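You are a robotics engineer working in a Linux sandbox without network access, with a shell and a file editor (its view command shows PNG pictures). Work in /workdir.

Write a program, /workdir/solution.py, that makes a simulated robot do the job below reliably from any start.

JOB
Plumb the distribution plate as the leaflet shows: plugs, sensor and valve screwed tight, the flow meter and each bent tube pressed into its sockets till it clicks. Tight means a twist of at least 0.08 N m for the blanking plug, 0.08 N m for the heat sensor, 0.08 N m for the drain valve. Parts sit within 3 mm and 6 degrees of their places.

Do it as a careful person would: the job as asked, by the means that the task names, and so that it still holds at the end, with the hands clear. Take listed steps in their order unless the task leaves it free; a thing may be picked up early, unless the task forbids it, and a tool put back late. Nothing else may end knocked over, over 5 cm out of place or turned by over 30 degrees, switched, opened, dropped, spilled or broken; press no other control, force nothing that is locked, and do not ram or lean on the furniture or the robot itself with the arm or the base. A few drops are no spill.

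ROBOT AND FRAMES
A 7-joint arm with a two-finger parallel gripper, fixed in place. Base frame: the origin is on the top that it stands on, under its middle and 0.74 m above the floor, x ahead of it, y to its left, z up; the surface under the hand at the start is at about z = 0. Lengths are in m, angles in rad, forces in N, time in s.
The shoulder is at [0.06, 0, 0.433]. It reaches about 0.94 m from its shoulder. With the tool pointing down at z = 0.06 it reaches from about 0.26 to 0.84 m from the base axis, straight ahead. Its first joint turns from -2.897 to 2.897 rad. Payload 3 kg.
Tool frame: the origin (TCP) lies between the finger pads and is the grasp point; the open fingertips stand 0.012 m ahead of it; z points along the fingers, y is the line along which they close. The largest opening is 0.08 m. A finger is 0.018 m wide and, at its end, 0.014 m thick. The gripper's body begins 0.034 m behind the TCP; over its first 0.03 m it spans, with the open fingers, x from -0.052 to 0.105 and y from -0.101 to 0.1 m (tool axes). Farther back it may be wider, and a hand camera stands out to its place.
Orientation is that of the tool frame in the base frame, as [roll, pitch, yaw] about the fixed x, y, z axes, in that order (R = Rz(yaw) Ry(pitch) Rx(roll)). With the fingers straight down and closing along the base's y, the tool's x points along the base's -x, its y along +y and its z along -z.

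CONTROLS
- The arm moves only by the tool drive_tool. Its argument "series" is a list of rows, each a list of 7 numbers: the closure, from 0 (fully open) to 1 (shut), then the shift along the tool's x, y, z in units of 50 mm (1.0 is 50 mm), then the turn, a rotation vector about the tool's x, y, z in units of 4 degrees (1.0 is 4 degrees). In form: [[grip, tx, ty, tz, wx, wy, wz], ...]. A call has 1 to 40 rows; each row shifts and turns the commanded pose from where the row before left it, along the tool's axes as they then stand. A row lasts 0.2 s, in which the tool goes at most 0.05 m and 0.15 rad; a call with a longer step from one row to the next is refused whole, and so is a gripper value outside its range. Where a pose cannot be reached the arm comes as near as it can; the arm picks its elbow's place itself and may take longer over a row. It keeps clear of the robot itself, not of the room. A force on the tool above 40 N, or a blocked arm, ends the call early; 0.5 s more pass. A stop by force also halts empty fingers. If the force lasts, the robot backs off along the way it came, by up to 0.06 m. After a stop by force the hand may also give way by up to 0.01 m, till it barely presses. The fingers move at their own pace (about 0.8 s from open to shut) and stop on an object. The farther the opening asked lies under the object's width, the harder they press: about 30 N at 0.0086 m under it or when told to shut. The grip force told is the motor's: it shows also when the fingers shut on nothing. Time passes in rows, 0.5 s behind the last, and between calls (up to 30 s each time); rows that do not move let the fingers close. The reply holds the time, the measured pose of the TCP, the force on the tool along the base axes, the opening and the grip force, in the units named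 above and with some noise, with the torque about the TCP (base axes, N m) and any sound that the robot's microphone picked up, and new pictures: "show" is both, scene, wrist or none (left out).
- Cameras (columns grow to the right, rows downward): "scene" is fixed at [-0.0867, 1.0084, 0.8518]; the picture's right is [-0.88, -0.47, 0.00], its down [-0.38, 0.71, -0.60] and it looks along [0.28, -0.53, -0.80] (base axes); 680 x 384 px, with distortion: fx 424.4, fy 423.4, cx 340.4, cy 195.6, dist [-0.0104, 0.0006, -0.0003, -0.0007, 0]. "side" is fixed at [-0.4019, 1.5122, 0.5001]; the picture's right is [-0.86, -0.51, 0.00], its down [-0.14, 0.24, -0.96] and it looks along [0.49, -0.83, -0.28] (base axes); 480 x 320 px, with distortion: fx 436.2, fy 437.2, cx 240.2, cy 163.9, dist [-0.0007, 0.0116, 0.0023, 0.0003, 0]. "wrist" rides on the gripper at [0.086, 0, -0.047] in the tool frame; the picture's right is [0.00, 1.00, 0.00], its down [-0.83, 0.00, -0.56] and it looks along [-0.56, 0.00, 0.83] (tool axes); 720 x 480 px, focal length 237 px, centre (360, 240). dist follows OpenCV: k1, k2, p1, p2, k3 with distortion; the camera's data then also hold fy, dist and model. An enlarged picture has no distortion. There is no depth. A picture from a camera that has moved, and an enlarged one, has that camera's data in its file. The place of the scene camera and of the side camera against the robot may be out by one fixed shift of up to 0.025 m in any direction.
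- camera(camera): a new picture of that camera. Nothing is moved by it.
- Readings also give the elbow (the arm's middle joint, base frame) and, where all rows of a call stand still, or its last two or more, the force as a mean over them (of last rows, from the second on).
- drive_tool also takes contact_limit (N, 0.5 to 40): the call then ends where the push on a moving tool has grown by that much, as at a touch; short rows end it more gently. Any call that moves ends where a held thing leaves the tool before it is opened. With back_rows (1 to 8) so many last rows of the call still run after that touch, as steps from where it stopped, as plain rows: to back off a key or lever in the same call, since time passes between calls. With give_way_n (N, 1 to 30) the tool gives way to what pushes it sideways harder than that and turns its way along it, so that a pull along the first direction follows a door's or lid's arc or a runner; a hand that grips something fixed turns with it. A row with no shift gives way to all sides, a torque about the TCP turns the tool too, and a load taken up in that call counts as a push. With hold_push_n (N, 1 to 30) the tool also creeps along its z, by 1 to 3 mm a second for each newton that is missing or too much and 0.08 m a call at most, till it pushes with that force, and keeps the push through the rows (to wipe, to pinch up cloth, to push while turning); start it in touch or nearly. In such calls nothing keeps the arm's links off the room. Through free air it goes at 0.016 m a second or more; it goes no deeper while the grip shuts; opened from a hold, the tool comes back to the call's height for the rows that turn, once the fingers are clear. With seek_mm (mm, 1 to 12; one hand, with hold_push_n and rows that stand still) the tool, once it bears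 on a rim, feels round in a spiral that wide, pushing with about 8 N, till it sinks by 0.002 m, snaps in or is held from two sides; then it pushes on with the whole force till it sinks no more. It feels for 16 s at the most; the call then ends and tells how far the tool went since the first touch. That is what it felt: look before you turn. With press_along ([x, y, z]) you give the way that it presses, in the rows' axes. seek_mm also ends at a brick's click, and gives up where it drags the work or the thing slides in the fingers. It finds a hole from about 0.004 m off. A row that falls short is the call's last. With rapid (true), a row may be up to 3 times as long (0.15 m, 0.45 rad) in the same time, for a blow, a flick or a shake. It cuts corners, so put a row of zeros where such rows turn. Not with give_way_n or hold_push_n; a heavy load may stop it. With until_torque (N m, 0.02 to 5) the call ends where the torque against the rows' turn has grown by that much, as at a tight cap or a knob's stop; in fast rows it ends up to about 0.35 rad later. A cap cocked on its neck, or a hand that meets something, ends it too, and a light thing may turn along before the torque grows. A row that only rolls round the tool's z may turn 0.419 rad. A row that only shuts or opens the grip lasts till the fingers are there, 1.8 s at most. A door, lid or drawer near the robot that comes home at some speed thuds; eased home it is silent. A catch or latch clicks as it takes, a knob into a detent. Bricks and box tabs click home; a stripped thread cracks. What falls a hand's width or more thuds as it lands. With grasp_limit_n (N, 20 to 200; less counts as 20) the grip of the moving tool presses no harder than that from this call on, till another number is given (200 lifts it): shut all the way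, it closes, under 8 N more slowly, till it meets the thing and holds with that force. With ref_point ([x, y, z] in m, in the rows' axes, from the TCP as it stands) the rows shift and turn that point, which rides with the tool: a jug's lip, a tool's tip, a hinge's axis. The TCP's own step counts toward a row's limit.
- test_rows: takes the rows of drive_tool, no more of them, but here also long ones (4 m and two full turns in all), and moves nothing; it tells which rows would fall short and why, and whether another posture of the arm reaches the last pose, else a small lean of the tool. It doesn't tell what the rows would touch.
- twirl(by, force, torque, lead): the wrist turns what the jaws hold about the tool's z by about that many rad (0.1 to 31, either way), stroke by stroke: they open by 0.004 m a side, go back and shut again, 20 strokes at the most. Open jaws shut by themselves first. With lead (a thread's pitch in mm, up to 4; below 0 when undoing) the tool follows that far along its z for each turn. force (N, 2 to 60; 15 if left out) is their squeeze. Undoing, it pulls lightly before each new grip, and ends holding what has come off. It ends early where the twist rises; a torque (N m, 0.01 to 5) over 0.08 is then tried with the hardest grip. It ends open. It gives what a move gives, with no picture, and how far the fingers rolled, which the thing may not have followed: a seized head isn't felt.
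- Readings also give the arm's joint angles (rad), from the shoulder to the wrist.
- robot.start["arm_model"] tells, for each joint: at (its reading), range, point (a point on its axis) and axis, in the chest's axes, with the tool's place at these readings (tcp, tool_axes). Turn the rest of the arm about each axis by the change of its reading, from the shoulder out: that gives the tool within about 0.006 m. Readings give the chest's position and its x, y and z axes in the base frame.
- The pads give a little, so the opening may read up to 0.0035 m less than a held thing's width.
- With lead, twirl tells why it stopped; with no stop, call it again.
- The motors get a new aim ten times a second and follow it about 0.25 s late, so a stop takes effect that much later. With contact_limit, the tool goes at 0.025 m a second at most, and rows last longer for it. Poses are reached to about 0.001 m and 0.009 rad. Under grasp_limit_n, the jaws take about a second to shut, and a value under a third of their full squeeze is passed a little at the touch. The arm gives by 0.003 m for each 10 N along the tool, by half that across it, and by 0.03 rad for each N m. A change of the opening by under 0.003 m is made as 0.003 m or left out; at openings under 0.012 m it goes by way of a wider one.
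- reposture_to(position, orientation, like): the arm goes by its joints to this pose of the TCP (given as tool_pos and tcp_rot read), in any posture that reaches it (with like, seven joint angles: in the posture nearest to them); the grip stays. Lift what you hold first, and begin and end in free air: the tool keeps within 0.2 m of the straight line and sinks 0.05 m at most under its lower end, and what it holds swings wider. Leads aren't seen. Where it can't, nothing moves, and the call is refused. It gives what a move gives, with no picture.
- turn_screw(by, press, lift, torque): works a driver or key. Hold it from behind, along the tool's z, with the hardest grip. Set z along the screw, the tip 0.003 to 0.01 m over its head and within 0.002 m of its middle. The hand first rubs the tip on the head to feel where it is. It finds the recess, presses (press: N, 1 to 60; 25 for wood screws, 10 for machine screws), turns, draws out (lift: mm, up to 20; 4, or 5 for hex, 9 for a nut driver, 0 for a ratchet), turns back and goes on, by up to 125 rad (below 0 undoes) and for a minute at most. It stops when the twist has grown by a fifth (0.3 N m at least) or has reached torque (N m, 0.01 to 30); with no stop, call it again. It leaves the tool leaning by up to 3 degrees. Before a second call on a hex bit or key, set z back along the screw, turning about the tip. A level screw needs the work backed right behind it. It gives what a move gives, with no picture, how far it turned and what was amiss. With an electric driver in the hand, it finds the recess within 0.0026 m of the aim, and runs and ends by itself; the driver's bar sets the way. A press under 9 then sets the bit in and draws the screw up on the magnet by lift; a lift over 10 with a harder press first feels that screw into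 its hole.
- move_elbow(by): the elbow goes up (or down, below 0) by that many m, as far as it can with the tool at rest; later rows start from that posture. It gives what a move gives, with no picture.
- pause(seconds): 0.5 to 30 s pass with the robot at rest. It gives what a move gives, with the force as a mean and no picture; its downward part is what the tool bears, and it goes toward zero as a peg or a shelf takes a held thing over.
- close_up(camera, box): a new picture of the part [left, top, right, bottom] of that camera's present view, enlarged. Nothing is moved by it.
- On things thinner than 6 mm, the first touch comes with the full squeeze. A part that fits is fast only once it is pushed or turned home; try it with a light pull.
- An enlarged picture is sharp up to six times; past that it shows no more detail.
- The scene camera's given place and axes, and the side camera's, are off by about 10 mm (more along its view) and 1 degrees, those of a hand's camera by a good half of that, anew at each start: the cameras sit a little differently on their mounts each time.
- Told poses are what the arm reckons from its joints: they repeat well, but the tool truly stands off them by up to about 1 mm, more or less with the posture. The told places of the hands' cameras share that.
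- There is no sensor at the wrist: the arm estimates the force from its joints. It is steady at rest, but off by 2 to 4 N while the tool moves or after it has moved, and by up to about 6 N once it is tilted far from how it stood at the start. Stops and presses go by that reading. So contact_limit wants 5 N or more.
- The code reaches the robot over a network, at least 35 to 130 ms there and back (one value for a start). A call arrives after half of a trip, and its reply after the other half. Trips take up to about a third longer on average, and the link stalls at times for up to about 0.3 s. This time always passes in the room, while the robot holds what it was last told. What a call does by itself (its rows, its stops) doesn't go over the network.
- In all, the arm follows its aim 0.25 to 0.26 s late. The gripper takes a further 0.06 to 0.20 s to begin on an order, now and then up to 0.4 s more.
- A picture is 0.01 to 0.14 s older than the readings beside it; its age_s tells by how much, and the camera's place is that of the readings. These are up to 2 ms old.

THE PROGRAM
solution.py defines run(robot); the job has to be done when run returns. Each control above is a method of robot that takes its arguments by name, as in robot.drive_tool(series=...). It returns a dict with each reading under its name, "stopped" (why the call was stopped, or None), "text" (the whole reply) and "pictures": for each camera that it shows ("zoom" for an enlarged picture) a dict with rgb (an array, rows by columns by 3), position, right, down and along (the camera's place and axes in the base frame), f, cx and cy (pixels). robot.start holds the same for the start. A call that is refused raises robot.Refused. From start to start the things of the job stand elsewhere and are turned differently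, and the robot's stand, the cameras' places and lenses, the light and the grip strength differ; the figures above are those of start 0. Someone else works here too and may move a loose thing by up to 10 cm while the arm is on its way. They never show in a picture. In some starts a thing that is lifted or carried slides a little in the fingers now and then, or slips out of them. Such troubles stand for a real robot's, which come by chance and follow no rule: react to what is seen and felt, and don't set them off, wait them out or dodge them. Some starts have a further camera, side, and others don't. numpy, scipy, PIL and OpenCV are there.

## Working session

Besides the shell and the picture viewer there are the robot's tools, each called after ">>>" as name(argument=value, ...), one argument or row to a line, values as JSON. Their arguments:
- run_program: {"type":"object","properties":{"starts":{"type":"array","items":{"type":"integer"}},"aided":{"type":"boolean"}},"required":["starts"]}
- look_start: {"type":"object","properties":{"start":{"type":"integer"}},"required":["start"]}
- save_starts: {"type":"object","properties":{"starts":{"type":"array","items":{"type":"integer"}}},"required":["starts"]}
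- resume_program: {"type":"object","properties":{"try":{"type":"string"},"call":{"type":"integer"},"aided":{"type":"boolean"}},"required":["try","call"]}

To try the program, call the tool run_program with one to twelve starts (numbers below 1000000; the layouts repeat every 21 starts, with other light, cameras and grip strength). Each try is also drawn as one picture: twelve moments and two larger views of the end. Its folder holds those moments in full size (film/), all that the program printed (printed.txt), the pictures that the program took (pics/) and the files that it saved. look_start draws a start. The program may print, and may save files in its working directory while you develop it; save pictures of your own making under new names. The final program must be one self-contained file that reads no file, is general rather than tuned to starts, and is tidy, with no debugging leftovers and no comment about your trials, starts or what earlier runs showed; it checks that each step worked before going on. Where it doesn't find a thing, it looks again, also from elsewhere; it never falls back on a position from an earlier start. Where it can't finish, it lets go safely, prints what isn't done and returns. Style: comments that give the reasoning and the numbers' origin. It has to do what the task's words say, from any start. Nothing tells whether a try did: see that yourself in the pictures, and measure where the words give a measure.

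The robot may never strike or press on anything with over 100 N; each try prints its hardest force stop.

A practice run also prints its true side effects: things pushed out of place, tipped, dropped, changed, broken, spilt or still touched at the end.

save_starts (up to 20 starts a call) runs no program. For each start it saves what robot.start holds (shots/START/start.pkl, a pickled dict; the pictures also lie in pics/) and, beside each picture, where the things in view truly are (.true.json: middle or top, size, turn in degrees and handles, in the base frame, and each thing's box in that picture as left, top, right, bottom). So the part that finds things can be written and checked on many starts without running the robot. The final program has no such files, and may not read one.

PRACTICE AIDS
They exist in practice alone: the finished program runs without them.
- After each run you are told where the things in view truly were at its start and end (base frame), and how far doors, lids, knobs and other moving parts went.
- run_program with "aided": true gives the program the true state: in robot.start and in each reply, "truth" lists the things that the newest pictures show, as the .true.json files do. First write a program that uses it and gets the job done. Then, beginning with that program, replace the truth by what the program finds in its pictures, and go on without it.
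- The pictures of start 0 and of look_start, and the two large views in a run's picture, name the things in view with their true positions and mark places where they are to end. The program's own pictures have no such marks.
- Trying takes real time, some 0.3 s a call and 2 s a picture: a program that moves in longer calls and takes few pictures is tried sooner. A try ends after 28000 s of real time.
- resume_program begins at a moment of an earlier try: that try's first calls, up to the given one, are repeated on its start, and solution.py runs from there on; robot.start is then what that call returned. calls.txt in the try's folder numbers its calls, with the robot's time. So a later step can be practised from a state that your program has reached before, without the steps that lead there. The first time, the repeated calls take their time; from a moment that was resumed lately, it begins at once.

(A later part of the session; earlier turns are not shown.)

>>> run_program(
  starts=[41,21,26,33,27,32],
  aided=true,
)

```text
start 41: the program ran to its end; ended at 1864 s after 933 calls; force stops 0; side effects: none; picture: runs/028_start41/film.png
truly, at the start (base frame, m): blanking plug middle [0.338, 0.239, 0.008], turned 9.0 degrees; blanking plug middle [0.25, 0.19, 0.008], turned 178.0 degrees; blanking plug middle [0.371, 0.031, 0.008], turned 66.0 degrees; heat sensor middle [0.278, -0.249, 0.014], turned -103.0 degrees; drain valve middle [0.478, -0.234, 0.019], turned 113.0 degrees; flow meter middle [0.633, 0.026, 0.021], turned 88.0 degrees; red bent tube middle [0.517, -0.208, 0.025], turned -50.0 degrees; white bent tube middle [0.354, -0.071, 0.03], turned -90.0 degrees; blue bent tube middle [0.665, 0.269, 0.029], turned -135.0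 degrees; gold bent tube middle [0.694, 0.308, 0.041], turned -72.0 degrees; green bent tube middle [0.734, 0.336, 0.04], turned -63.0 degrees; orange bent tube middle [0.311, -0.136, 0.051], turned -135.0 degrees; silver bent tube middle [0.767, 0.369, 0.052], turned -11.0 degrees
truly, at the end (base frame, m): blanking plug middle [0.477, -0.011, 0.037], turned -71.0 degrees; blanking plug middle [0.442, 0.166, 0.037], turned 164.0 degrees; blanking plug middle [0.548, 0.272, 0.037], turned 73.0 degrees; heat sensor middle [0.477, 0.201, 0.043], turned -82.0 degrees; drain valve middle [0.371, 0.095, 0.048], turned -111.0 degrees; flow meter middle [0.53, 0.042, 0.049], turned -135.0 degrees; red bent tube middle [0.636, 0.148, 0.053], turned 46.0 degrees; white bent tube middle [0.548, 0.166, 0.054], turned -135.0 degrees; blue bent tube middle [0.442, 0.095, 0.053], turned 45.0 degrees; gold bent tube middle [0.46, 0.079, 0.065], turned 45.0 degrees; green bent tube middle [0.548, 0.168, 0.065], turned 45.0 degrees; orange bent tube middle [0.566, 0.218, 0.075], turned -135.0 degrees; silver bent tube middle [0.496, 0.078, 0.076], turned 45.0 degrees; leaflet middle [0.727, -0.084, 0.133], turned -135.0 degrees
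 1703   place [-0.37 -0.19 -0.13] [ 0.   -0.09  0.06]
2061 1703 SEAT gold -0.9 err [-0.1 -0.8 -2.2] tilt 0.0/0 call 810
2076 1713 inspect silver 0.59 [766.24 370.85  48.54] lean 0 err [-0.8  1.8 -3.6] tilt 0.1/0
2077 1713 plan silver 0.51 t0/0 hold [30. -0. 84.] True
2083 1721   hover [0.56 0.74 0.83 0.77] [19. 31. 14. 12.] [ 0.56  0.39 -0.07]
2087 1727 took call 824 w 12.8 short [0.31 0.   0.58]
2099 1735   place [-0.52 -0.29 -0.19] [-0.04 -0.05  0.02]
2100 1735   inhand 0.68 #0 [0.74 0.73] [23. 15.] shift [ 0.3  0.2 -0.5] rot [0.2 0.2 0.1] err [-1.   0.7 -2.3] tilt 0.1/0
2103 1739   steer 0.70 [-0.33 -0.11  0.22 -0.4   1.6  -3.78] [ 0.  -0.7  0.3]
2106 1739   place [-0.52 -0.12 -0.22] [-0.04 -0.05  0.02]
2106 1739   inhand 0.68 #0 [0.73 0.74] [23. 15.] shift [ 0.1  0.2 -0.7] rot [0.2 0.4 0. ] err [-1.7  0.8 -2.5] tilt 0.3/0
2110 1743   steer 1.04 [-0.71  0.41 -0.41 -6.85  2.35 -3.73] [ 3.3 -0.9 -1.9]
2114 1747   steer 0.83 [-0.21  0.01  0.09  2.34  3.18  3.32] [ 1.6  0.1 -3.1]
2117 1751   steer 0.50 [-0.51 -0.29  0.39  4.53 -7.6   3.34] [ 3.3  2.5 -3. ]
2129 1761   bear 12 True [-1.9 -0.5  1.8] z 3.5
2140 1772   bear 28 True [-8.5 -2.  23.3] z 0.2
2148 1778   place [-0.47 -0.18 -0.24] [-0.05 -0.06  0.02]
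2148 1778 SEAT silver 0.2 err [-0.8  0.3 -2.2] tilt 0.0/0 call 868
2162 1788 inspect orange 0.74 [ 305.05 -153.84   50.8 ] lean 0 err [ 0.3  1.2 -1.6] tilt 0.1/0
2162 1788 plan orange 0.52 t0/0 hold [11. 22. 84.] True
2171 1800   hover [0.89 0.84 0.85 0.87] [22. 25. 24. 23.] [ 0.2   0.79 -0.3 ]
2176 1806 took call 884 w 12.4 short [ 0.54  0.   -0.42]
2194 1816   place [-0.05  0.04 -0.28] [ 0.03 -0.03  0.03]
2194 1816   inhand 0.71 #2 [0.9  0.79] [22. 24.] shift [ 0.2  0.4 -0.3] rot [ 9.3 -4.3  0. ] err [-0.2  1.7 -1.5] tilt 10.3/10
2199 1820   steer 0.50 [-0.29  0.16 -0.81  3.34 -2.49 -1.32] [2.9 4.  0.6]
2201 1820   place [-0.17 -0.07 -0.2 ] [-0.02 -0.03  0.03]
2202 1820   inhand 0.77 #0 [0.84 0.78] [24. 22.] shift [ 0.5  0.4 -0.4] rot [ 9.4 -4.1  0.1] err [ 0.3  2.3 -1.4] tilt 0.2/0
2207 1825   steer 0.44 [-0.17  0.2  -0.08 -1.22 -5.77 -2.02] [ 2.   0.4 -1.2]
2211 1828   steer 0.83 [-0.37  0.2  -0.28  5.09  0.64 -4.04] [ 2.6 -0.2  0. ]
2216 1832   steer 0.60 [-0.47 -0.3  -0.48 -1.2  -5.77  4.98] [ 3.2  0.4 -1. ]
2226 1841   bear 12 True [-0.1 -1.   2.1] z 3.8
2239 1853   bear 28 True [-7.9  0.2 19.4] z -0.6
2247 1861   place [ 0.11 -0.18 -0.25] [ 0.03 -0.01  0.03]
2248 1861 SEAT orange 0.1 err [-0.2  1.8 -1.1] tilt 0.0/0 call 932
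All parts are fitted.

start 21: the program ran to its end; ended at 2176 s after 1101 calls; force stops 0; side effects: none; picture: runs/028_start21/film.png
truly, at the start (base frame, m): blanking plug middle [0.449, 0.419, 0.008], turned -161.0 degrees; blanking plug middle [0.448, 0.339, 0.008], turned -145.0 degrees; blanking plug middle [0.352, 0.007, 0.008], turned 16.0 degrees; heat sensor middle [0.224, 0.291, 0.014], turned 17.0 degrees; drain valve middle [0.19, 0.09, 0.024], turned 90.0 degrees; flow meter middle [0.453, 0.231, 0.014], turned 86.0 degrees; red bent tube middle [0.478, 0.153, 0.025], turned -45.0 degrees; white bent tube middle [0.054, 0.312, 0.026], turned 137.0 degrees; blue bent tube middle [0.444, 0.556, 0.025], turned -9.0 degrees; gold bent tube middle [0.169, 0.599, 0.037], turned 1.0 degrees; green bent tube middle [0.28, 0.757, 0.04], turned -18.0 degrees; orange bent tube middle [0.316, 0.124, 0.051], turned -90.0 degrees; silver bent tube middle [0.281, 0.804, 0.052], turned 34.0 degrees; leaflet middle [0.583, 0.418, 0.133], turned -90.0 degrees
truly, at the end (base frame, m): blanking plug middle [0.195, 0.58, 0.037], turned 6.0 degrees; blanking plug middle [0.345, 0.33, 0.037], turned 23.0 degrees; blanking plug middle [0.195, 0.43, 0.037], turned 24.0 degrees; heat sensor middle [0.195, 0.48, 0.043], turned 122.0 degrees; drain valve middle [0.195, 0.33, 0.048], turned -15.0 degrees; flow meter middle [0.345, 0.405, 0.049], turned 90.0 degrees; red bent tube middle [0.345, 0.555, 0.053], turned -90.0 degrees; white bent tube middle [0.27, 0.505, 0.054], turned -90.0 degrees; blue bent tube middle [0.245, 0.38, 0.053], turned -90.0 degrees; gold bent tube middle [0.271, 0.379, 0.065], turned -90.0 degrees; green bent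 tube middle [0.269, 0.506, 0.065], turned 90.0 degrees; orange bent tube middle [0.246, 0.554, 0.075], turned -90.0 degrees; silver bent tube middle [0.294, 0.404, 0.076], turned -90.0 degrees; leaflet middle [0.583, 0.418, 0.133], turned -90.0 degrees
.76 -0.07] [ 0.03 -0.02  0.07]
2414 2009 SEAT gold -0.0 err [-1.3  1.  -2.6] tilt 0.0/0 call 983
2429 2020 inspect silver 0.61 [280.25 803.85  48.67] lean 0 err [-0.7 -0.2 -3.5] tilt 0.0/0
2430 2020 plan silver 0.57 t14/15 hold [10. -0. 84.] True
2438 2032   hover [0.66 0.75 0.7  0.78] [25. 29. 14. 14.] [ 0.13 -0.35  0.28]
2444 2039 took call 997 w 12.7 short [ 0.21  0.   -0.25]
2457 2048   place [ 0.26 -0.2  -0.2 ] [-0.01 -0.1   0.11]
2457 2048   inhand 0.63 #0 [0.74 0.58] [23. 14.] shift [-0.2  0.3  0.5] rot [-0.1 -0.3  0.1] err [ 0.7  0.4 -2.6] tilt 0.2/1
2461 2052   steer 0.38 [ 0.03  0.81 -0.72 -8.36  2.62  2.07] [ 0.  -0.9 -0.9]
2463 2052   place [ 0.18 -0.54 -0.23] [ 0.   -0.05  0.12]
2464 2052   inhand 0.58 #0 [0.69 0.52] [24. 15.] shift [-0.3  0.4  0.9] rot [ 0.2 -0.6  0.1] err [ 0.6  0.4 -2.6] tilt 0.2/0
2468 2057   steer 1.38 [-0.35 -0.5  -0.07 -4.51 -5.44  6.23] [-0.7 -1.7 -0.2]
2471 2060   steer 0.87 [-0.15  0.1   0.03 -2.57 -4.33  6.21] [-1.4 -1.7  0.3]
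2475 2064   steer 0.54 [ 0.45  0.   -0.07 -0.06  4.82  5.12] [-0.3 -1.5 -0.5]
2485 2073   bear 12 True [0.5 0.5 1.9] z 3.7
2495 2083   bear 28 True [-2.1 -2.2 20. ] z 0.2
2505 2091   place [ 0.13 -0.06 -0.23] [-0.02 -0.07  0.08]
2505 2091 SEAT silver -0.3 err [ 0.8  0.9 -2.6] tilt 0.0/0 call 1040
2521 2100 inspect orange 0.91 [101.93 514.65  18.54] lean 76 err [ 1.3 -1.5  0.6] tilt 76.3/77
2521 2100 plan orange 1.22 t33/45 hold [20. 18. 84.] True
2531 2112   hover [0.9  0.94 0.89 0.91] [31. 34. 36. 32.] [ 0.35 -0.18  0.06]
2536 2119 took call 1056 w 12.6 short [-0.43  0.    0.25]
2552 2129   place [-0.05  0.08  0.02] [-0.11 -0.09  0.1 ]
2552 2129   inhand 0.54 #0 [-0.06  0.77] [ 7. 25.] shift [-0.3  0.1  0.3] rot [-0.3  1.1  0. ] err [-0.6  0.6 -2.2] tilt 0.8/1
2556 2134   steer 0.54 [ 0.06  0.16  0.47 -6.42 -0.25  3.53] [-0.2 -1.5  0.2]
2559 2134   place [ 0.06 -0.08  0.07] [-0.12 -0.1   0.08]
2559 2134   inhand 0.49 #0 [-0.06  0.73] [ 9. 26.] shift [-0.2  0.2  0.4] rot [-0.3  1.1 -0. ] err [-0.2  1.1 -1.7] tilt 0.5/0
2564 2138   steer 0.43 [ 0.06  0.1   0.3   3.66 -0.5  -0.06] [ 0.8 -2.  -0.2]
2568 2142   steer 0.42 [ 0.26  0.1  -0.   -1.51  7.87 -0.61] [ 0.7 -1.3 -0.8]
2572 2145   steer 0.32 [-0.34 -0.1  -0.2   1.69 -0.77  0.66] [ 0.  -0.6 -0.4]
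2583 2155   bear 12 True [ 0.3 -0.9  1. ] z 3.8
2596 2167   bear 28 True [ -1.8 -11.8  25.7] z -0.8
2604 2173   place [ 0.32 -0.01  0.25] [-0.15 -0.07  0.07]
2604 2173 SEAT orange -0.3 err [-1.   1.  -1.5] tilt 0.0/0 call 1100
All parts are fitted.

start 26: the program ran to its end; ended at 1226 s after 648 calls; force stops 0; side effects: none; picture: runs/028_start26/film.png
truly, at the start (base frame, m): blanking plug middle [0.31, -0.112, 0.008], turned -145.0 degrees; blanking plug middle [0.074, -0.225, 0.008], turned -176.0 degrees; blanking plug middle [0.251, -0.14, 0.008], turned 165.0 degrees; heat sensor middle [0.376, -0.078, 0.014], turned -29.0 degrees; drain valve middle [0.165, -0.497, 0.019], turned 16.0 degrees; flow meter middle [0.536, -0.42, 0.021], turned 19.0 degrees; red bent tube middle [0.215, -0.482, 0.025], turned 72.0 degrees; white bent tube middle [0.2, -0.3, 0.03], turned -135.0 degrees; blue bent tube middle [0.66, -0.28, 0.029], turned -180.0 degrees; gold bent tube middle [0.709, -0.272, 0.041], turned -117.0 degrees; green bent tube middle [0.757, -0.281, 0.04], turned -108.0 degrees; orange bent tube middle [0.351, -0.411, 0.034], turned 89.0 degrees; silver bent tube middle [0.804, -0.281, 0.052], turned -56.0 degrees; leaflet middle [0.455, -0.574, 0.133], turned -180.0 degrees
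truly, at the end (base frame, m): blanking plug middle [0.58, -0.195, 0.037], turned 93.0 degrees; blanking plug middle [0.43, -0.195, 0.037], turned 86.0 degrees; blanking plug middle [0.496, -0.035, 0.008], turned 76.0 degrees; heat sensor middle [0.376, -0.078, 0.014], turned -29.0 degrees; drain valve middle [0.165, -0.497, 0.019], turned 16.0 degrees; flow meter middle [0.536, -0.42, 0.021], turned 19.0 degrees; red bent tube middle [0.215, -0.482, 0.025], turned 72.0 degrees; white bent tube middle [0.2, -0.3, 0.03], turned -135.0 degrees; blue bent tube middle [0.66, -0.28, 0.029], turned -180.0 degrees; gold bent tube middle [0.709, -0.272, 0.041], turned -117.0 degrees; green bent tube middle [0.757, -0.281, 0.04], turned -108.0 degrees; orange bent tube middle [0.351, -0.411, 0.034], turned 89.0 degrees; silver bent tube middle [0.804, -0.281, 0.052], turned -56.0 degrees
] rot [-0.  0.  0.] err [ 0.3 -1.9 -1.4] tilt 0.2/1
1341 1013 set down, call 506
1352 1022 inspect plug 0.74 [494.8  -35.03   7.85] lean 0 err [-0.2 -1.  -0.2] tilt 0.0/0
1354 1022 plan plug 1.62 t0/0 hold [ 0.  0. 12.] False
1363 1034   hover [0.95 0.62 0.81 0.52] [14. 15. 15. 15.] [-0.13  0.26 -0.12]
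1368 1041 took call 523 w 17.6 short [-0.55  0.    0.13]
1375 1045   inhand 0.43 #0 [0.   0.52] [ 0. 15.] shift [-0.9  0.1 -0.6] rot [-0.   0.1  0. ] err [-0.1  0.  -0.4] tilt 0.1/0
1383 1055 set down, call 534
1395 1066 inspect plug 0.73 [495.56 -35.91   7.85] lean 0 err [ 0.6 -0.9 -0.1] tilt 0.0/0
1398 1066 plan plug 1.62 t0/0 hold [ 0.  0. 12.] False
1407 1078   hover [0.95 0.67 0.73 0.54] [14. 15. 15. 15.] [ 0.04  0.48 -0.25]
1412 1085 took call 551 w 17.6 short [-0.03  0.   -0.35]
1421 1090   inhand 0.43 #0 [0.   0.51] [ 0. 15.] shift [-0.1 -0.  -0.3] rot [-0.   0.2  0. ] err [-0.2 -1.3 -0.5] tilt 0.7/1
1431 1101 set down, call 562
1444 1113 inspect plug 0.72 [494.76 -35.57   7.85] lean 0 err [-0.2 -0.6 -0.2] tilt 0.0/0
1447 1113 plan plug 1.62 t0/0 hold [ 0.  0. 12.] False
1453 1121   hover [0.94 0.62 0.73 0.83] [14. 15. 15. 15.] [-0.06 -0.13 -0.3 ]
1458 1127 took call 579 w 17.8 short [-0.17  0.   -0.3 ]
1465 1132   inhand 0.39 #0 [0.   0.47] [ 0. 15.] shift [-0.3  0.  -0.5] rot [-0.  -0.1  0. ] err [-0.7 -0.7 -1.2] tilt 0.1/0
1474 1142 set down, call 590
1484 1149 inspect plug 0.57 [488.37 -20.84   8.53] lean 82 err [-0.6  0.2 -0.5] tilt 81.8/90
1484 1149 plan plug 2.34 t46/29 hold [ 0.  0. 12.] lean5 False
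1492 1157   hover [0.68 0.68 0.54 0.5 ] [11. 16. 15. 13.] [0.01 0.04 0.05]
1497 1164 took call 607 w 17.4 short [0.17 0.   0.7 ]
1506 1171   inhand 0.59 #1 [0.85 0.59] [13. 11.] shift [-1.1  0.  -0.1] rot [-10.9   5.5  -1.5] err [-0.2 -0.5 -0.3] tilt 11.8/14
1512 1174    STOP 615 drive_tool stopped in row 5: touch [490.  -43.2  18. ] [1.3, -1.1, 1.4]
1517 1182 set down, call 619
1529 1193 inspect plug 0.71 [494.64 -37.78   7.85] lean 0 err [-0.4 -0.8 -0.1] tilt 0.0/0
1532 1193 plan plug 1.62 t0/0 hold [ 0.  0. 12.] False
1540 1203   hover [0.95 0.71 0.61 0.85] [14. 15. 15. 15.] [-0.21 -0.14 -0.38]
1544 1209 took call 636 w 17.4 short [-0.45  0.    0.08]
1553 1214   inhand 0.47 #0 [0.64 0.47] [ 9. 15.] shift [ 0.  -0.   0.2] rot [ 0.  -0.2 -0. ] err [-1.  -1.2 -0.5] tilt 0.2/0
1564 1224 set down, call 647
Not done: blanking plug, drain valve, heat sensor, flow meter, blue tube, white tube, red tube, green tube, gold tube, silver tube, orange tube.

start 33: the program ran to its end; ended at 1689 s after 673 calls; force stops 0; side effects: none; picture: runs/028_start33/film.png
truly, at the start (base frame, m): blanking plug middle [0.358, 0.224, 0.008], turned 163.0 degrees; blanking plug middle [0.405, -0.229, 0.008], turned 13.0 degrees; blanking plug middle [0.487, -0.086, 0.008], turned 15.0 degrees; heat sensor middle [0.484, -0.26, 0.014], turned -147.0 degrees; drain valve middle [0.264, -0.248, 0.019], turned -169.0 degrees; flow meter middle [0.421, -0.088, 0.022], turned 135.0 degrees; red bent tube middle [0.62, 0.058, 0.025], turned 44.0 degrees; white bent tube middle [0.25, 0.158, 0.026], turned 32.0 degrees; blue bent tube middle [0.535, -0.087, 0.025], turned -46.0 degrees; gold bent tube middle [0.505, 0.297, 0.04], turned -67.0 degrees; green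 bent tube middle [0.698, 0.301, 0.04], turned -63.0 degrees; orange bent tube middle [0.276, -0.171, 0.051], turned -135.0 degrees; silver bent tube middle [0.732, 0.334, 0.052], turned -11.0 degrees; leaflet middle [0.714, -0.086, 0.133], turned -136.0 degrees
truly, at the end (base frame, m): blanking plug middle [0.442, -0.046, 0.037], turned 37.0 degrees; blanking plug middle [0.407, 0.131, 0.037], turned -59.0 degrees; blanking plug middle [0.513, 0.237, 0.037], turned 139.0 degrees; heat sensor middle [0.442, 0.166, 0.043], turned 34.0 degrees; drain valve middle [0.336, 0.06, 0.048], turned -119.0 degrees; flow meter middle [0.495, 0.007, 0.049], turned 45.0 degrees; red bent tube middle [0.62, 0.058, 0.025], turned 44.0 degrees; white bent tube middle [0.25, 0.158, 0.026], turned 32.0 degrees; blue bent tube middle [0.535, -0.087, 0.025], turned -46.0 degrees; gold bent tube middle [0.505, 0.297, 0.04], turned -67.0 degrees; green bent tube middle [0.698, 0.301, 0.04], turned -63.0 degrees; orange bent tube middle [0.276, -0.171, 0.051], turned -135.0 degrees; silver bent tube middle [0.732, 0.334, 0.052], turned -11.0 degrees; leaflet middle [0.714, -0.086, 0.133], turned -136.0 degrees
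ince no way to take hold of the blue tube.
1839 1463 inspect blue 0.71 [534.86 -86.47  23.53] lean 0 err [-0.1  0.5 -1.6] tilt 0.0/0
1847 1463 EXC call 589 Trouble ['work_on', 'advance', 'plan_step']
Trying again, since no way to take hold of the blue tube.
1866 1483 inspect blue 0.73 [534.99 -86.7   23.53] lean 0 err [-0.   0.3 -1.6] tilt 0.0/0
1874 1483 EXC call 596 Trouble ['work_on', 'advance', 'plan_step']
Trying again, since no way to take hold of the blue tube.
1894 1505 inspect blue 0.73 [534.62 -86.24  23.53] lean 0 err [-0.4  0.8 -1.6] tilt 0.0/0
1902 1505 EXC call 604 Trouble ['work_on', 'advance', 'plan_step']
Trying again, since no way to take hold of the blue tube.
1921 1526 inspect blue 0.73 [534.85 -86.24  23.52] lean 0 err [-0.1  0.8 -1.6] tilt 0.0/0
1931 1526 EXC call 612 Trouble ['work_on', 'advance', 'plan_step']
Trying again, since no way to take hold of the blue tube.
1951 1548 inspect blue 0.71 [534.6  -86.51  23.53] lean 0 err [-0.4  0.5 -1.6] tilt 0.0/0
1959 1548 EXC call 621 Trouble ['work_on', 'advance', 'plan_step']
Trying again, since no way to take hold of the blue tube.
1978 1569 inspect blue 0.74 [534.84 -86.19  23.52] lean 0 err [-0.2  0.8 -1.6] tilt 0.0/0
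1986 1569 EXC call 629 Trouble ['work_on', 'advance', 'plan_step']
Trying again, since no way to take hold of the blue tube.
2004 1590 inspect blue 0.71 [534.37 -86.76  23.53] lean 0 err [-0.6  0.2 -1.6] tilt 0.0/0
2013 1590 EXC call 638 Trouble ['work_on', 'advance', 'plan_step']
Trying again, since no way to take hold of the blue tube.
2031 1610 inspect blue 0.74 [534.57 -86.61  23.53] lean 0 err [-0.4  0.4 -1.6] tilt 0.0/0
2041 1610 EXC call 646 Trouble ['work_on', 'advance', 'plan_step']
Trying again, since no way to take hold of the blue tube.
2060 1632 inspect blue 0.71 [534.67 -86.55  23.53] lean 0 err [-0.3  0.5 -1.6] tilt 0.0/0
2069 1632 EXC call 655 Trouble ['work_on', 'advance', 'plan_step']
Trying again, since no way to take hold of the blue tube.
2088 1654 inspect blue 0.74 [535.41 -86.12  23.53] lean 0 err [ 0.4  0.9 -1.6] tilt 0.0/0
2096 1654 EXC call 663 Trouble ['work_on', 'advance', 'plan_step']
Trying again, since no way to take hold of the blue tube.
2116 1675 inspect blue 0.70 [534.83 -86.31  23.53] lean 0 err [-0.2  0.7 -1.6] tilt 0.0/0
2124 1675 EXC call 672 Trouble ['work_on', 'advance', 'plan_step']
Trying again, since no way to take hold of the blue tube.
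Not done: blue tube, white tube, red tube, green tube, gold tube, silver tube, orange tube.

start 27: the program ran to its end; ended at 193 s after 127 calls; force stops 0; side effects: none; picture: runs/028_start27/film.png
truly, at the start (base frame, m): blanking plug middle [0.232, 0.189, 0.008], turned 73.0 degrees; blanking plug middle [0.346, 0.279, 0.009], turned 179.0 degrees; blanking plug middle [0.41, 0.463, 0.008], turned 42.0 degrees; heat sensor middle [0.465, 0.131, 0.014], turned 106.0 degrees; drain valve middle [0.503, 0.053, 0.019], turned -53.0 degrees; flow meter middle [0.419, 0.309, 0.014], turned 170.0 degrees; red bent tube middle [0.476, 0.194, 0.025], turned 4.0 degrees; white bent tube middle [0.147, 0.321, 0.026], turned 63.0 degrees; blue bent tube middle [0.12, 0.6, 0.025], turned 166.0 degrees; gold bent tube middle [0.272, 0.709, 0.041], turned -27.0 degrees; green bent tube middle [0.281, 0.757, 0.04], turned -18.0 degrees; orange bent tube middle [0.316, 0.124, 0.051], turned -90.0 degrees; silver bent tube middle [0.281, 0.804, 0.052], turned 34.0 degrees; leaflet middle [0.582, 0.509, 0.133], turned -90.0 degrees
truly, at the end (base frame, m): blanking plug middle [0.232, 0.189, 0.008], turned 73.0 degrees; blanking plug middle [0.346, 0.279, 0.009], turned 179.0 degrees; blanking plug middle [0.41, 0.463, 0.008], turned 42.0 degrees; heat sensor middle [0.465, 0.131, 0.014], turned 106.0 degrees; drain valve middle [0.503, 0.053, 0.019], turned -53.0 degrees; flow meter middle [0.345, 0.405, 0.049], turned -90.0 degrees; red bent tube middle [0.476, 0.194, 0.025], turned 4.0 degrees; white bent tube middle [0.147, 0.321, 0.026], turned 63.0 degrees; blue bent tube middle [0.12, 0.6, 0.025], turned 166.0 degrees; gold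 bent tube middle [0.272, 0.709, 0.041], turned -27.0 degrees; green bent tube middle [0.281, 0.757, 0.04], turned -18.0 degrees; orange bent tube middle [0.316, 0.124, 0.051], turned -90.0 degrees; silver bent tube middle [0.281, 0.804, 0.052], turned 34.0 degrees; leaflet middle [0.582, 0.509, 0.133], turned -90.0 degrees
   0    0 layout 0
  96   39 scene (array([-2.04, -7.42,  1.24]), array([ 1.86, -0.34,  0.64]))
 248   39 stock ['green', 'red', 'orange', 'blue', 'gold', 'meter', 'white', 'silver', 'sensor', 'valve', 'plug', 'plug', 'plug'] doubt []
 284   78 inspect meter 0.63 [418.76 309.03  13.42] lean 89 err [-0.2  0.  -0.6] tilt 89.1/90
 285   78 plan meter 1.75 t1/1 hold [ 0.  0. 30.] lean89 False
 297   90   hover [0.76 0.65 0.61 0.63] [21. 26. 26. 21.] [ 0.07 -0.49  0.19]
 303   96 took call 55 w 23.7 short [ 0.24  0.   -0.45]
 317  103   inhand 0.52 #0 [0.95 0.5 ] [ 5. 20.] shift [ 0.4  0.1 -0.8] rot [ 0.4  1.1 -0. ] err [ 0.6 -0.8  0.2] tilt 89.4/89
 329  113 set down, call 66
 344  124 inspect meter 0.68 [  2.36 434.09  14.49] lean 89 err [ 0.4 -0.9  0.5] tilt 88.8/90
 344  124 plan meter 1.30 t48/40 hold [ 0.  0. 30.] True
 353  134   hover [0.84 0.65 0.75 0.59] [21. 26. 20. 24.] [ 0.05 -0.5  -0.1 ]
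 359  141 took call 83 w 71.9 short [-0.45  0.   -0.22]
 375  149   place [0.04 0.13 0.18] [ 0.04 -0.07  0.02]
 375  149   inhand 0.57 #0 [0.58 0.63] [22. 25.] shift [-1.3  0.2  0.1] rot [ 0.3 -0.5  0.2] err [ 0.2 -0.  -1.9] tilt 0.9/1
 379  152   steer 0.22 [-0.   -0.2  -0.51  0.14  1.46  1.56] [ 2.3  4.2 -0.5]
 383  152   place [0.21 0.09 0.24] [ 0.05 -0.06  0.01]
 383  152   inhand 0.54 #0 [0.58 0.58] [22. 25.] shift [-1.6  0.3  0.1] rot [ 0.2 -0.4  0.3] err [ 1.  -0.3 -1.4] tilt 0.1/2
 388  156   steer 0.85 [ 0.56  0.48 -0.28  0.55 -0.77 -3.77] [ 2.8  4.6 -0.9]
 392  160   steer 0.32 [-0.24 -0.12  0.22 -0.22 -0.76 -3.13] [ 0.3  3.3 -0.9]
 404  170   bear 12 True [-0.5 -0.3  0. ] z 4.8
 422  183   bear 28 True [-3.8 -7.4 22.9] z -1.1
 433  190   place [0.25 0.07 0.33] [ 0.04 -0.02 -0.  ]
 433  190 SEAT meter -0.2 err [-0.2 -0.1  0.3] tilt 0.0/0 call 126
Not done: blanking plug, blanking plug, drain valve, heat sensor, flow meter, blue tube, white tube, red tube, green tube, gold tube, silver tube, orange tube.

start 32: the program ran to its end; ended at 2037 s after 972 calls; force stops 0; side effects: none; picture: runs/028_start32/film.png
truly, at the start (base frame, m): blanking plug middle [0.268, 0.008, 0.008], turned -85.0 degrees; blanking plug middle [0.32, 0.017, 0.008], turned -66.0 degrees; blanking plug middle [0.447, -0.106, 0.008], turned 106.0 degrees; heat sensor middle [0.152, -0.221, 0.014], turned 3.0 degrees; drain valve middle [0.378, -0.053, 0.023], turned -54.0 degrees; flow meter middle [0.48, -0.052, 0.021], turned -22.0 degrees; red bent tube middle [0.246, 0.165, 0.025], turned -153.0 degrees; white bent tube middle [0.324, 0.241, 0.026], turned 103.0 degrees; blue bent tube middle [0.595, 0.072, 0.025], turned 145.0 degrees; gold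 bent tube middle [0.623, 0.308, 0.041], turned -72.0 degrees; green bent tube middle [0.663, 0.336, 0.04], turned -63.0 degrees; orange bent tube middle [0.277, -0.256, 0.024], turned 100.0 degrees; silver bent tube middle [0.697, 0.369, 0.052], turned -11.0 degrees; leaflet middle [0.658, -0.088, 0.133], turned -134.0 degrees
truly, at the end (base frame, m): blanking plug middle [0.371, 0.166, 0.037], turned 24.0 degrees; blanking plug middle [0.477, 0.272, 0.037], turned 96.0 degrees; blanking plug middle [0.407, -0.011, 0.037], turned -65.0 degrees; heat sensor middle [0.407, 0.201, 0.043], turned 54.0 degrees; drain valve middle [0.301, 0.095, 0.048], turned 34.0 degrees; flow meter middle [0.46, 0.042, 0.049], turned 45.0 degrees; red bent tube middle [0.566, 0.148, 0.053], turned 45.0 degrees; white bent tube middle [0.477, 0.166, 0.054], turned -135.0 degrees; blue bent tube middle [0.371, 0.095, 0.053], turned 45.0 degrees; gold bent tube middle [0.389, 0.076, 0.065], turned -135.0 degrees; green bent tube middle [0.477, 0.168, 0.065], turned 45.0 degrees; orange bent tube middle [0.495, 0.218, 0.075], turned -135.0 degrees; silver bent tube middle [0.426, 0.078, 0.076], turned 45.0 degrees; leaflet middle [0.658, -0.088, 0.133], turned -134.0 degrees
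22 inspect orange 0.87 [ 269.95 -251.5     7.45] lean 65 err [ 1.3 -0.4  1. ] tilt 64.9/65
2164 1822 plan orange 1.60 t39/25 hold [-45.  22.  84.] True
2172 1835 EXC call 857 Trouble ['work_on', 'advance', 'take', 'travel']
Trying again, since no clear way to a pose.
2186 1844 inspect orange 0.85 [ 270.04 -251.66    7.73] lean 66 err [ 1.2 -0.5  1.4] tilt 65.6/65
2194 1844 plan orange 1.69 t29/36 hold [-45.  22.  84.] True
2205 1863 EXC call 866 Trouble ['work_on', 'advance', 'take', 'travel', 'go_by_joints']
Trying again, since a pose is out of reach.
2220 1873 inspect orange 0.87 [ 270.2  -251.61    7.15] lean 65 err [ 1.4 -0.5  0.8] tilt 65.5/65
2228 1873 plan orange 1.68 t26/41 hold [-45.  22.  84.] True
2238 1890 EXC call 875 Trouble ['work_on', 'advance', 'take', 'travel', 'go_by_joints']
Trying again, since a pose is out of reach.
2252 1898 inspect orange 0.88 [ 270.   -251.64    7.49] lean 65 err [ 1.2 -0.5  1.2] tilt 65.4/65
2259 1898 plan orange 1.63 t16/56 hold [-45.  22.  84.] True
2271 1916   hover [0.89 0.84 0.94 0.81] [32. 30. 36. 30.] [-0.    0.03 -0.23]
2277 1922 took call 891 w 14.3 short [-0.01  0.    0.57]
2294 1934   place [ 0.21 -0.44 -0.11] [ 0.02 -0.   -0.02]
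2295 1934   inhand 0.67 #1 [0.84 0.75] [23. 25.] shift [ 0.2 -0.5 -0.4] rot [-1.2 -0.4 -2.6] err [-0.4  2.1 -1.4] tilt 1.2/1
2300 1938   steer 0.24 [ 0.08 -0.34  0.42  1.62  1.23 -2.18] [ 0.8  2.6 -4.2]
2303 1938   place [ 0.22 -0.24 -0.11] [ 0.01 -0.   -0.03]
2303 1938   inhand 0.75 #0 [0.86 0.74] [23. 25.] shift [ 0.  -0.6 -0.7] rot [-0.9 -0.4 -2.7] err [-0.2  2.  -0.9] tilt 0.1/0
2308 1943   steer 0.60 [-0.77  0.2   0.   -2.08 -1.73 -1.45] [ 1.9  2.  -1.6]
2312 1946   steer 0.74 [ 0.33 -0.2   0.   -1.36 -3.6  -1.45] [ 4.1  0.4 -1.9]
2317 1950   steer 0.99 [ 0.03  0.5  -0.7   4.49  1.91  5.14] [ 2.   2.5 -1.7]
2328 1960   bear 12 True [-0.3 -0.7 -0.3] z 4.4
2347 1976   bear 28 False [-5.3 -6.  30.1] z 0.2
2358 1987 EXC call 941 Trouble ['work_on', 'advance']
Trying again, since the orange tube did not click.
2374 1997 inspect orange 0.73 [488.25 201.25  75.89] lean 0 err [-0.5  2.3 -1.4] tilt 0.1/0
2374 1997 pressing orange 0.39 t0/0 hold [ 2. 27. 84.]
2383 2009   hover [0.88 0.76 0.82 0.82] [22. 26. 27. 24.] [-0.24 -0.34  0.11]
2388 2016 took call 956 w 12.4 short [ 0.77  0.   -0.13]
2400 2026   bear 28 True [-6.8 -6.6 21.5] z -1.0
2409 2034   place [ 0.08  0.08 -0.25] [0.04 0.   0.03]
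2409 2034 SEAT orange -0.4 err [-0.5  2.3 -0.4] tilt 0.1/0 call 971
All parts are fitted.
```

```bash
cd /workdir; cat > lg.sh <<'E'
#!/bin/bash
# lg.sh DIR: the main lines of a try's log
f=/workdir/runs/$1/log.txt; [ -f $f ] || f=/workdir/runs/$1/printed.txt
grep -v "steer\|  place\|hover\|bear 12 True\|bear 4 True" $f | awk '{$1="";print}' | cut -c1-${2:-125} 
E
chmod +x lg.sh; ./lg.sh 028_start41 | grep -v "inspect\|took" | head -60
```

```text
 0 layout 4
 37 scene (array([12.88, 11.32, 5.24]), array([ 0.96, 1.25, -0.48]))
 37 stock ['green', 'red', 'orange', 'blue', 'gold', 'meter', 'white', 'silver', 'sensor', 'valve', 'plug', 'plug', 'plug'] d
 79 plan plug 0.27 t0/0 hold [ 0. 0. 12.] True
 86 EXC call 50 Trouble ['work_on', 'advance', 'take', 'last_look']
 again, since the blanking plug has been moved.
 95 EXC call 57 Trouble ['work_on', 'advance', 'locate']
 again, since the blanking plug is not where it was.
 95 search plug [0.34 0.24 0.01]
 114 stock ['green', 'red', 'orange', 'blue', 'gold', 'meter', 'white', 'silver', 'sensor', 'valve', 'plug', 'plug', 'plug'] 
 124 plan plug 0.46 t0/0 hold [ 0. 0. 12.] True
 141 inhand 0.41 #0 [0.58 0.47] [ 2. 15.] shift [0. 0.1 0.3] rot [-0. 0.5 -0. ] err [-0.8 0.6 -0.1] tilt 0.7/0
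 145 inhand 0.35 #0 [0.96 0.38] [ 1. 14.] shift [-0. 0.2 0.1] rot [0. 0.7 0. ] err [-0.7 0.1 -0.6] tilt 1.0/0
 152 bear 4 False [-5.4 -4.1 6. ] z 4.6
 333 turn 1 the twist at the wrist rose to the torque asked for rolled 3.0
 338 SEAT plug 0.2 err [ 0.1 0.8 -0.8] tilt 0.0/0 call 142
 349 plan plug 0.63 t0/0 hold [ 0. 0. 12.] True
 370 inhand 0.39 #0 [0.35 0.5 ] [ 8. 15.] shift [-0. 0.1 -0.9] rot [-0. 0. 0.] err [ 0.1 -0. -0.3] tilt 0.2/1
 374 inhand 0.36 #0 [0.38 0.42] [ 7. 15.] shift [ 0.2 0.1 -0.5] rot [-0. -0. 0.] err [-0.8 -0. 0.2] tilt 0.2/0
 381 bear 4 False [-0.9 0.9 6.1] z 4.5
 562 turn 1 the twist at the wrist rose to the torque asked for rolled 3.0
 568 SEAT plug 0.2 err [ 0.1 0.6 -0.7] tilt 0.0/0 call 218
 578 plan plug 0.54 t0/0 hold [ 0. 0. 12.] True
 598 inhand 0.44 #0 [0.49 0.49] [12. 14.] shift [0.1 0.1 0.2] rot [-0. -0.4 0. ] err [-0.6 0.5 0. ] tilt 0.4/0
 602 inhand 0.40 #0 [0.5 0.4] [12. 14.] shift [0.3 0.1 0.5] rot [-0. -0.3 0. ] err [-0.7 0.8 -0.2] tilt 0.3/0
 617 bear 4 False [-0.8 -0.3 5.8] z 5.1
 789 turn 1 the twist at the wrist rose to the torque asked for rolled 3.0
 794 SEAT plug 0.1 err [ 0.6 0.9 -0.6] tilt 0.0/0 call 298
 804 plan valve 0.36 t0/0 hold [ 0. 0. 28.] True
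 827 inhand 0.50 #0 [0. 0.57] [ 0. 22.] shift [0.3 0.2 0.5] rot [-0. 0.5 -0. ] err [-0.3 0.4 -0.1] tilt 0.3/0
 831 inhand 0.47 #0 [0. 0.53] [ 0. 22.] shift [0.4 0.3 0.6] rot [-0. 0.3 -0.1] err [ 0.1 -0.5 -0.4] tilt 0.5/0
 841 bear 4 False [ 2.7 -2.9 6.2] z 4.8
 1012 turn 1 the twist at the wrist rose to the torque asked for rolled 2.9
 1018 SEAT valve 0.0 err [ 0.4 0.8 -0.7] tilt 0.0/0 call 375
 1027 plan sensor 0.22 t0/0 hold [ 0. 0. 12.] True
 1050 inhand 0.41 #0 [0.51 0.43] [ 9. 17.] shift [0.2 0.1 0.9] rot [-0. 1.7 0. ] err [-0. 1.3 -0.8] tilt 1.7/0
 1054 inhand 0.37 #0 [0.36 0.44] [ 9. 17.] shift [0.3 0.3 1.1] rot [-0. 2.4 0. ] err [-0.3 0.4 -0.8] tilt 2.4/0
 1064 bear 4 False [-1.8 -1.7 4.4] z 4.5
 1236 turn 1 the twist at the wrist rose to the torque asked for rolled 3.0
 1241 SEAT sensor -0.0 err [ 0.4 1. -0.6] tilt 0.0/0 call 451
 1256 plan meter 0.23 t0/0 hold [12. 0. 35.] True
 1279 inhand 0.59 #0 [0.77 0.52] [18. 22.] shift [ 0.3 0.1 -0.3] rot [0.1 0.2 0. ] err [-0.3 -0.1 -0.2] tilt 0.2/0
 1283 inhand 0.54 #0 [0.69 0.48] [18. 22.] shift [ 0.1 0. -0.6] rot [-0.3 0.6 0.1] err [-0.3 0.2 -0.2] tilt 0.4/0
 1311 bear 28 True [-4. 0.1 19.4] z 0.4
 1319 SEAT meter -0.0 err [0.6 0.9 0.2] tilt 0.0/0 call 509
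 1328 plan blue 0.25 t5/7 hold [-0. 0. 40.] True
 1352 inhand 0.73 #0 [0.89 0.7 ] [16. 12.] shift [ 0.4 0.3 -0.4] rot [-2.5 0.2 0. ] err [-0.2 -0.2 -0.8] tilt 2.7/3
 1355 inhand 0.73 #0 [0.83 0.77] [16. 12.] shift [ 0.4 0.3 -0.2] rot [-2.5 -0.1 0.1] err [-0. -0.1 -1.2] tilt 0.6/0
 1385 bear 28 True [-3.2 0.9 15.3] z 0.1
 1391 SEAT blue -0.4 err [ 0.2 0.9 -1.2] tilt 0.0/0 call 567
 1404 plan white 0.49 t15/15 hold [-0. 0. 40.] True
 1424 inhand 0.61 #0 [0.73 0.64] [11. 13.] shift [ 0.6 0.2 -0.3] rot [ 0.6 0.4 -0. ] err [-0.7 -0.4 -2.3] tilt 0.6/1
 1427 inhand 0.61 #0 [0.75 0.64] [11. 14.] shift [ 0.6 0.3 -0.3] rot [ 0.5 1. -0.1] err [ 0.1 0.1 -2.3] tilt 0.2/1
 1461 bear 28 True [-7.9 -2. 23.2] z 0.0
 1469 SEAT white -0.1 err [ 0.2 0.7 -2.3] tilt 0.0/0 call 629
 1481 plan red 1.24 t15/14 hold [25. 0. 23.] True
 1504 inhand 0.58 #3 [0.77 0.65] [14. 12.] shift [-0.6 0.4 -0.5] rot [-1.9 1.3 -3.6] err [-0.5 -0.5 -1.5] tilt 3.9/5
 1508 inhand 0.64 #0 [0.76 0.63] [15. 12.] shift [-0.5 0.4 -0.5] rot [-2.5 0.8 -3.7] err [-0.6 0.3 -1.3] tilt 0.5/1
 1542 bear 28 True [-12.5 -6. 21.6] z -0.1
 1550 SEAT red -0.9 err [ 0.6 1.1 -1.3] tilt 0.0/0 call 693
```

```bash
cd /workdir; ./lg.sh 028_start21 | grep -v "inhand 0.[4-9]. #0\|bear 28 True" | cut -c1-110| head -90
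```

```text
 0 layout 2
 40 scene (array([5.41, 3.63, 6.06]), array([-0.76, -0.72, -0.46]))
 40 stock ['green', 'red', 'orange', 'blue', 'gold', 'meter', 'white', 'silver', 'sensor', 'valve', 'plug', 'p
 79 inspect plug 0.71 [449.1 418.89 7.85] lean 0 err [ 0.1 -0.1 -0.1] tilt 0.0/0
 79 plan plug 1.46 t0/0 hold [ 0. 0. 12.] !gold t True
 91 inspect gold 0.72 [168.26 597.63 34.53] lean 0 err [-0.7 -1.4 -2.6] tilt 0.0/0
 91 aside gold 1.00 t0/0 hold [ 0. -0. 62.]
 110 took call 63 w 12.7 short [-0.7 0. -0.07]
 129 set down, call 74
 140 inspect plug 0.71 [448.97 418.78 7.85] lean 0 err [-0. -0.2 -0.2] tilt 0.3/0
 140 plan plug 0.26 t0/0 hold [ 0. 0. 12.] True
 152 took call 92 w 17.6 short [-0.89 0. 0.11]
 160 inhand 0.38 #0 [0.03 0.5 ] [ 2. 15.] shift [-0.2 0.1 -0.8] rot [-0. 0. 0.] err [ 0.7 -0.2 -1.2] tilt 0.1/
 164 inhand 0.37 #0 [0.47 0.43] [ 2. 15.] shift [-0.2 0.2 -0.9] rot [ 0. -0.1 0. ] err [-0.3 -0.6 0.9] tilt 0.
 178 bear 4 False [-0.6 -2.2 5.5] z 3.8
 356 turn 1 the twist at the wrist rose to the torque asked for rolled 3.0
 361 SEAT plug -0.1 err [ 0.1 0.1 -1.2] tilt 0.0/0 call 157
 372 inspect plug 0.74 [350.89 6.33 7.85] lean 0 err [-1.1 -0.7 -0.2] tilt 0.2/0
 372 plan plug 0.55 t0/0 hold [ 0. 0. 12.] True
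 385 took call 174 w 17.5 short [ 0.13 0. -0.23]
 406 bear 4 False [-0.3 -3.1 6.2] z 3.1
 576 turn 1 the twist at the wrist rose to the torque asked for rolled 3.0
 581 SEAT plug 0.2 err [-0.2 0.1 -1.1] tilt 0.0/0 call 232
 592 inspect plug 0.71 [447.71 338.11 7.85] lean 0 err [-0.3 -0.9 -0.2] tilt 0.1/0
 592 plan plug 0.26 t0/0 hold [ 0. 0. 12.] True
 605 took call 251 w 17.4 short [ 0.06 0. -0.02]
 617 inhand 0.39 #0 [0.62 0.37] [ 6. 14.] shift [-0.4 0.3 -0.2] rot [-0. -0.6 0. ] err [-0.2 -0.5 -0.8] tilt 0
 625 bear 4 False [-0.4 -1.6 5.9] z 4.3
 794 turn 1 the twist at the wrist rose to the torque asked for rolled 3.0
 800 SEAT plug 0.0 err [-0.4 -0.2 -1.1] tilt 0.0/0 call 308
 811 inspect valve 0.60 [190.19 89.93 24.66] lean 0 err [ 0.2 -0.1 0.7] tilt 0.2/0
 811 plan valve 4.97 t37/37 hold [ 0. 0. 23.] !orange False
 832 inspect orange 0.75 [323.48 107.16 50.75] lean 0 err [-1.5 1.1 -1.6] tilt 0.1/0
 832 aside orange 1.93 t46/18 hold [11. 22. 84.] lean64
 848 took call 331 w 12.7 short [-0.54 0. -0.14]
 861 STOP 339 drive_tool stopped in row 5: touch [ 94. 552.7 28.8] [-1.1, -1.9, 1.8]
 863 STOP 340 drive_tool stopped in row 3: touch [ 94.1 552.7 28.8] [0.0, -2.0, 0.5]
 869 set down, call 343
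 885 inspect valve 0.62 [190.08 89.79 24.54] lean 0 err [ 0.1 -0.2 0.5] tilt 0.2/0
 885 plan valve 1.51 t37/37 hold [ 0. 0. 23.] False
 903 took call 360 w 19.6 short [ 0.2 0. -0.36]
 922 set down, call 371
 932 inspect valve 0.63 [502.38 -5.76 18.85] lean 0 err [-0.6 0.2 -0.2] tilt 0.2/0
 932 plan valve 0.22 t0/0 hold [ 0. 0. 28.] True
 947 took call 388 w 19.5 short [ 0.59 0. -0.28]
 965 bear 4 False [-0.6 -2.3 7.2] z 4.1
 1142 turn 1 the twist at the wrist rose to the torque asked for rolled 3.0
 1147 SEAT valve 0.2 err [-0.4 0.1 -1. ] tilt 0.0/0 call 447
 1159 inspect sensor 0.75 [223.73 290.43 14. ] lean 0 err [-0.3 -0.6 0. ] tilt 0.0/0
 1159 plan sensor 0.32 t0/0 hold [ 0. 0. 12.] True
 1174 took call 464 w 16.4 short [-0.14 0. 0.59]
 1185 inhand 0.39 #0 [0. 0.46] [ 0. 16.] shift [-0.4 0.4 0.1] rot [-0. 2.6 0. ] err [ 0.8 -1.3 -0.4] tilt 2.5/
 1197 bear 4 False [-0.8 -1.3 5.5] z 4.4
 1368 turn 1 the twist at the wrist rose to the torque asked for rolled 3.0
 1373 SEAT sensor -0.2 err [-0.1 0.1 -1. ] tilt 0.0/0 call 524
 1388 inspect meter 0.58 [452.62 231.28 12.95] lean 88 err [-0.4 0.3 -1.1] tilt 87.9/90
 1388 plan meter 3.07 t7/7 hold [ 0. 0. 30.] lean87 !red tu False
 1401 inspect red 0.73 [477.4 152.78 23.53] lean 0 err [-0.6 -0.2 -1.6] tilt 0.0/0
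 1401 aside red 1.23 t14/14 hold [25. 0. 23.]
 1418 took call 548 w 13.4 short [-0.19 0. 0.5 ]
 1429 inhand 0.63 #2 [0.82 0.77] [10. 12.] shift [-2.2 0. -1.9] rot [ 1.9 -6.4 -3.6] err [-0.9 -0.5 -1.5] tilt
 1432 STOP 556 drive_tool stopped in row 6: touch [ 8. 655. 25.7] [0.5, -1.5, 0.9]
 1442 set down, call 561
 1454 inspect meter 0.62 [452.07 231.1 13.25] lean 90 err [-0.9 0.1 -0.8] tilt 89.8/90
 1454 plan meter 1.86 t5/5 hold [ 0. 0. 30.] lean89 False
 1472 took call 577 w 71.7 short [0.52 0. 0.62]
 1493 set down, call 588
 1500 inspect meter 0.67 [543.97 55.95 12.37] lean 85 err [-0. -0.1 -1.6] tilt 85.5/90
 1500 plan meter 2.32 t20/62 hold [ 0. 0. 30.] False
 1515 took call 605 w 71.7 short [-0.42 0. 0.09]
 1533 set down, call 616
 1544 inspect meter 0.73 [539.61 52.48 20.7 ] lean 0 err [-0.4 -0.5 -0.3] tilt 0.0/0
 1544 plan meter 0.09 t0/0 hold [ 0. 0. 30.] True
 1559 took call 633 w 27.7 short [ 0.61 0. -0.17]
 1613 SEAT meter 0.0 err [-0.2 -0.2 -0.3] tilt 0.0/0 call 678
 1625 inspect blue 0.74 [444.03 555.68 23.53] lean 0 err [ 0. -0.3 -1.6] tilt 0.0/0
 1625 plan blue 0.49 t15/15 hold [-10. 0. 40.] True
 1640 took call 695 w 12.5 short [ 0.41 0. -0.5 ]
 1687 SEAT blue -0.4 err [-0.3 0. -1.6] tilt 0.0/0 call 736
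 1699 inspect white 0.57 [ 54.41 311.76 23.53] lean 0 err [ 0.4 -0.2 -2.6] tilt 0.0/0
 1699 plan white 0.69 t14/14 hold [-0. 0. 40.] True
 1717 took call 753 w 12.5 short [ 0.12 0. -0.58]
 1771 SEAT white 0.9 err [-0.1 -0. -2.6] tilt 0.0/0 call 798
 1780 inspect red 0.79 [-17.6 657.33 23.53] lean 0 err [ 0.4 -0.7 -1.6] tilt 0.0/0
 1780 plan red 0.09 t0/0 hold [ 0. 0. 40.] True
 1794 took call 815 w 12.9 short [-0.36 0. 0.5 ]
 1824 bear 12 False [-2.7 -6.4 14.6] z 10.3
 1826 SEEK t: 1828.8 | tool_pos: [0.3453, 0.5537, 0.0729] | tcp_rot: [-3.141, 0.003, -1.571] | ft_force: [0.0,
 1826 STOP 845 drive_tool stopped in row 5: it sank and bears again, or is held from two sides [345.3 553.7 72
 1846 SEAT red 0.0 err [ 0. -0.2 -1.7] tilt 0.0/0 call 860
```

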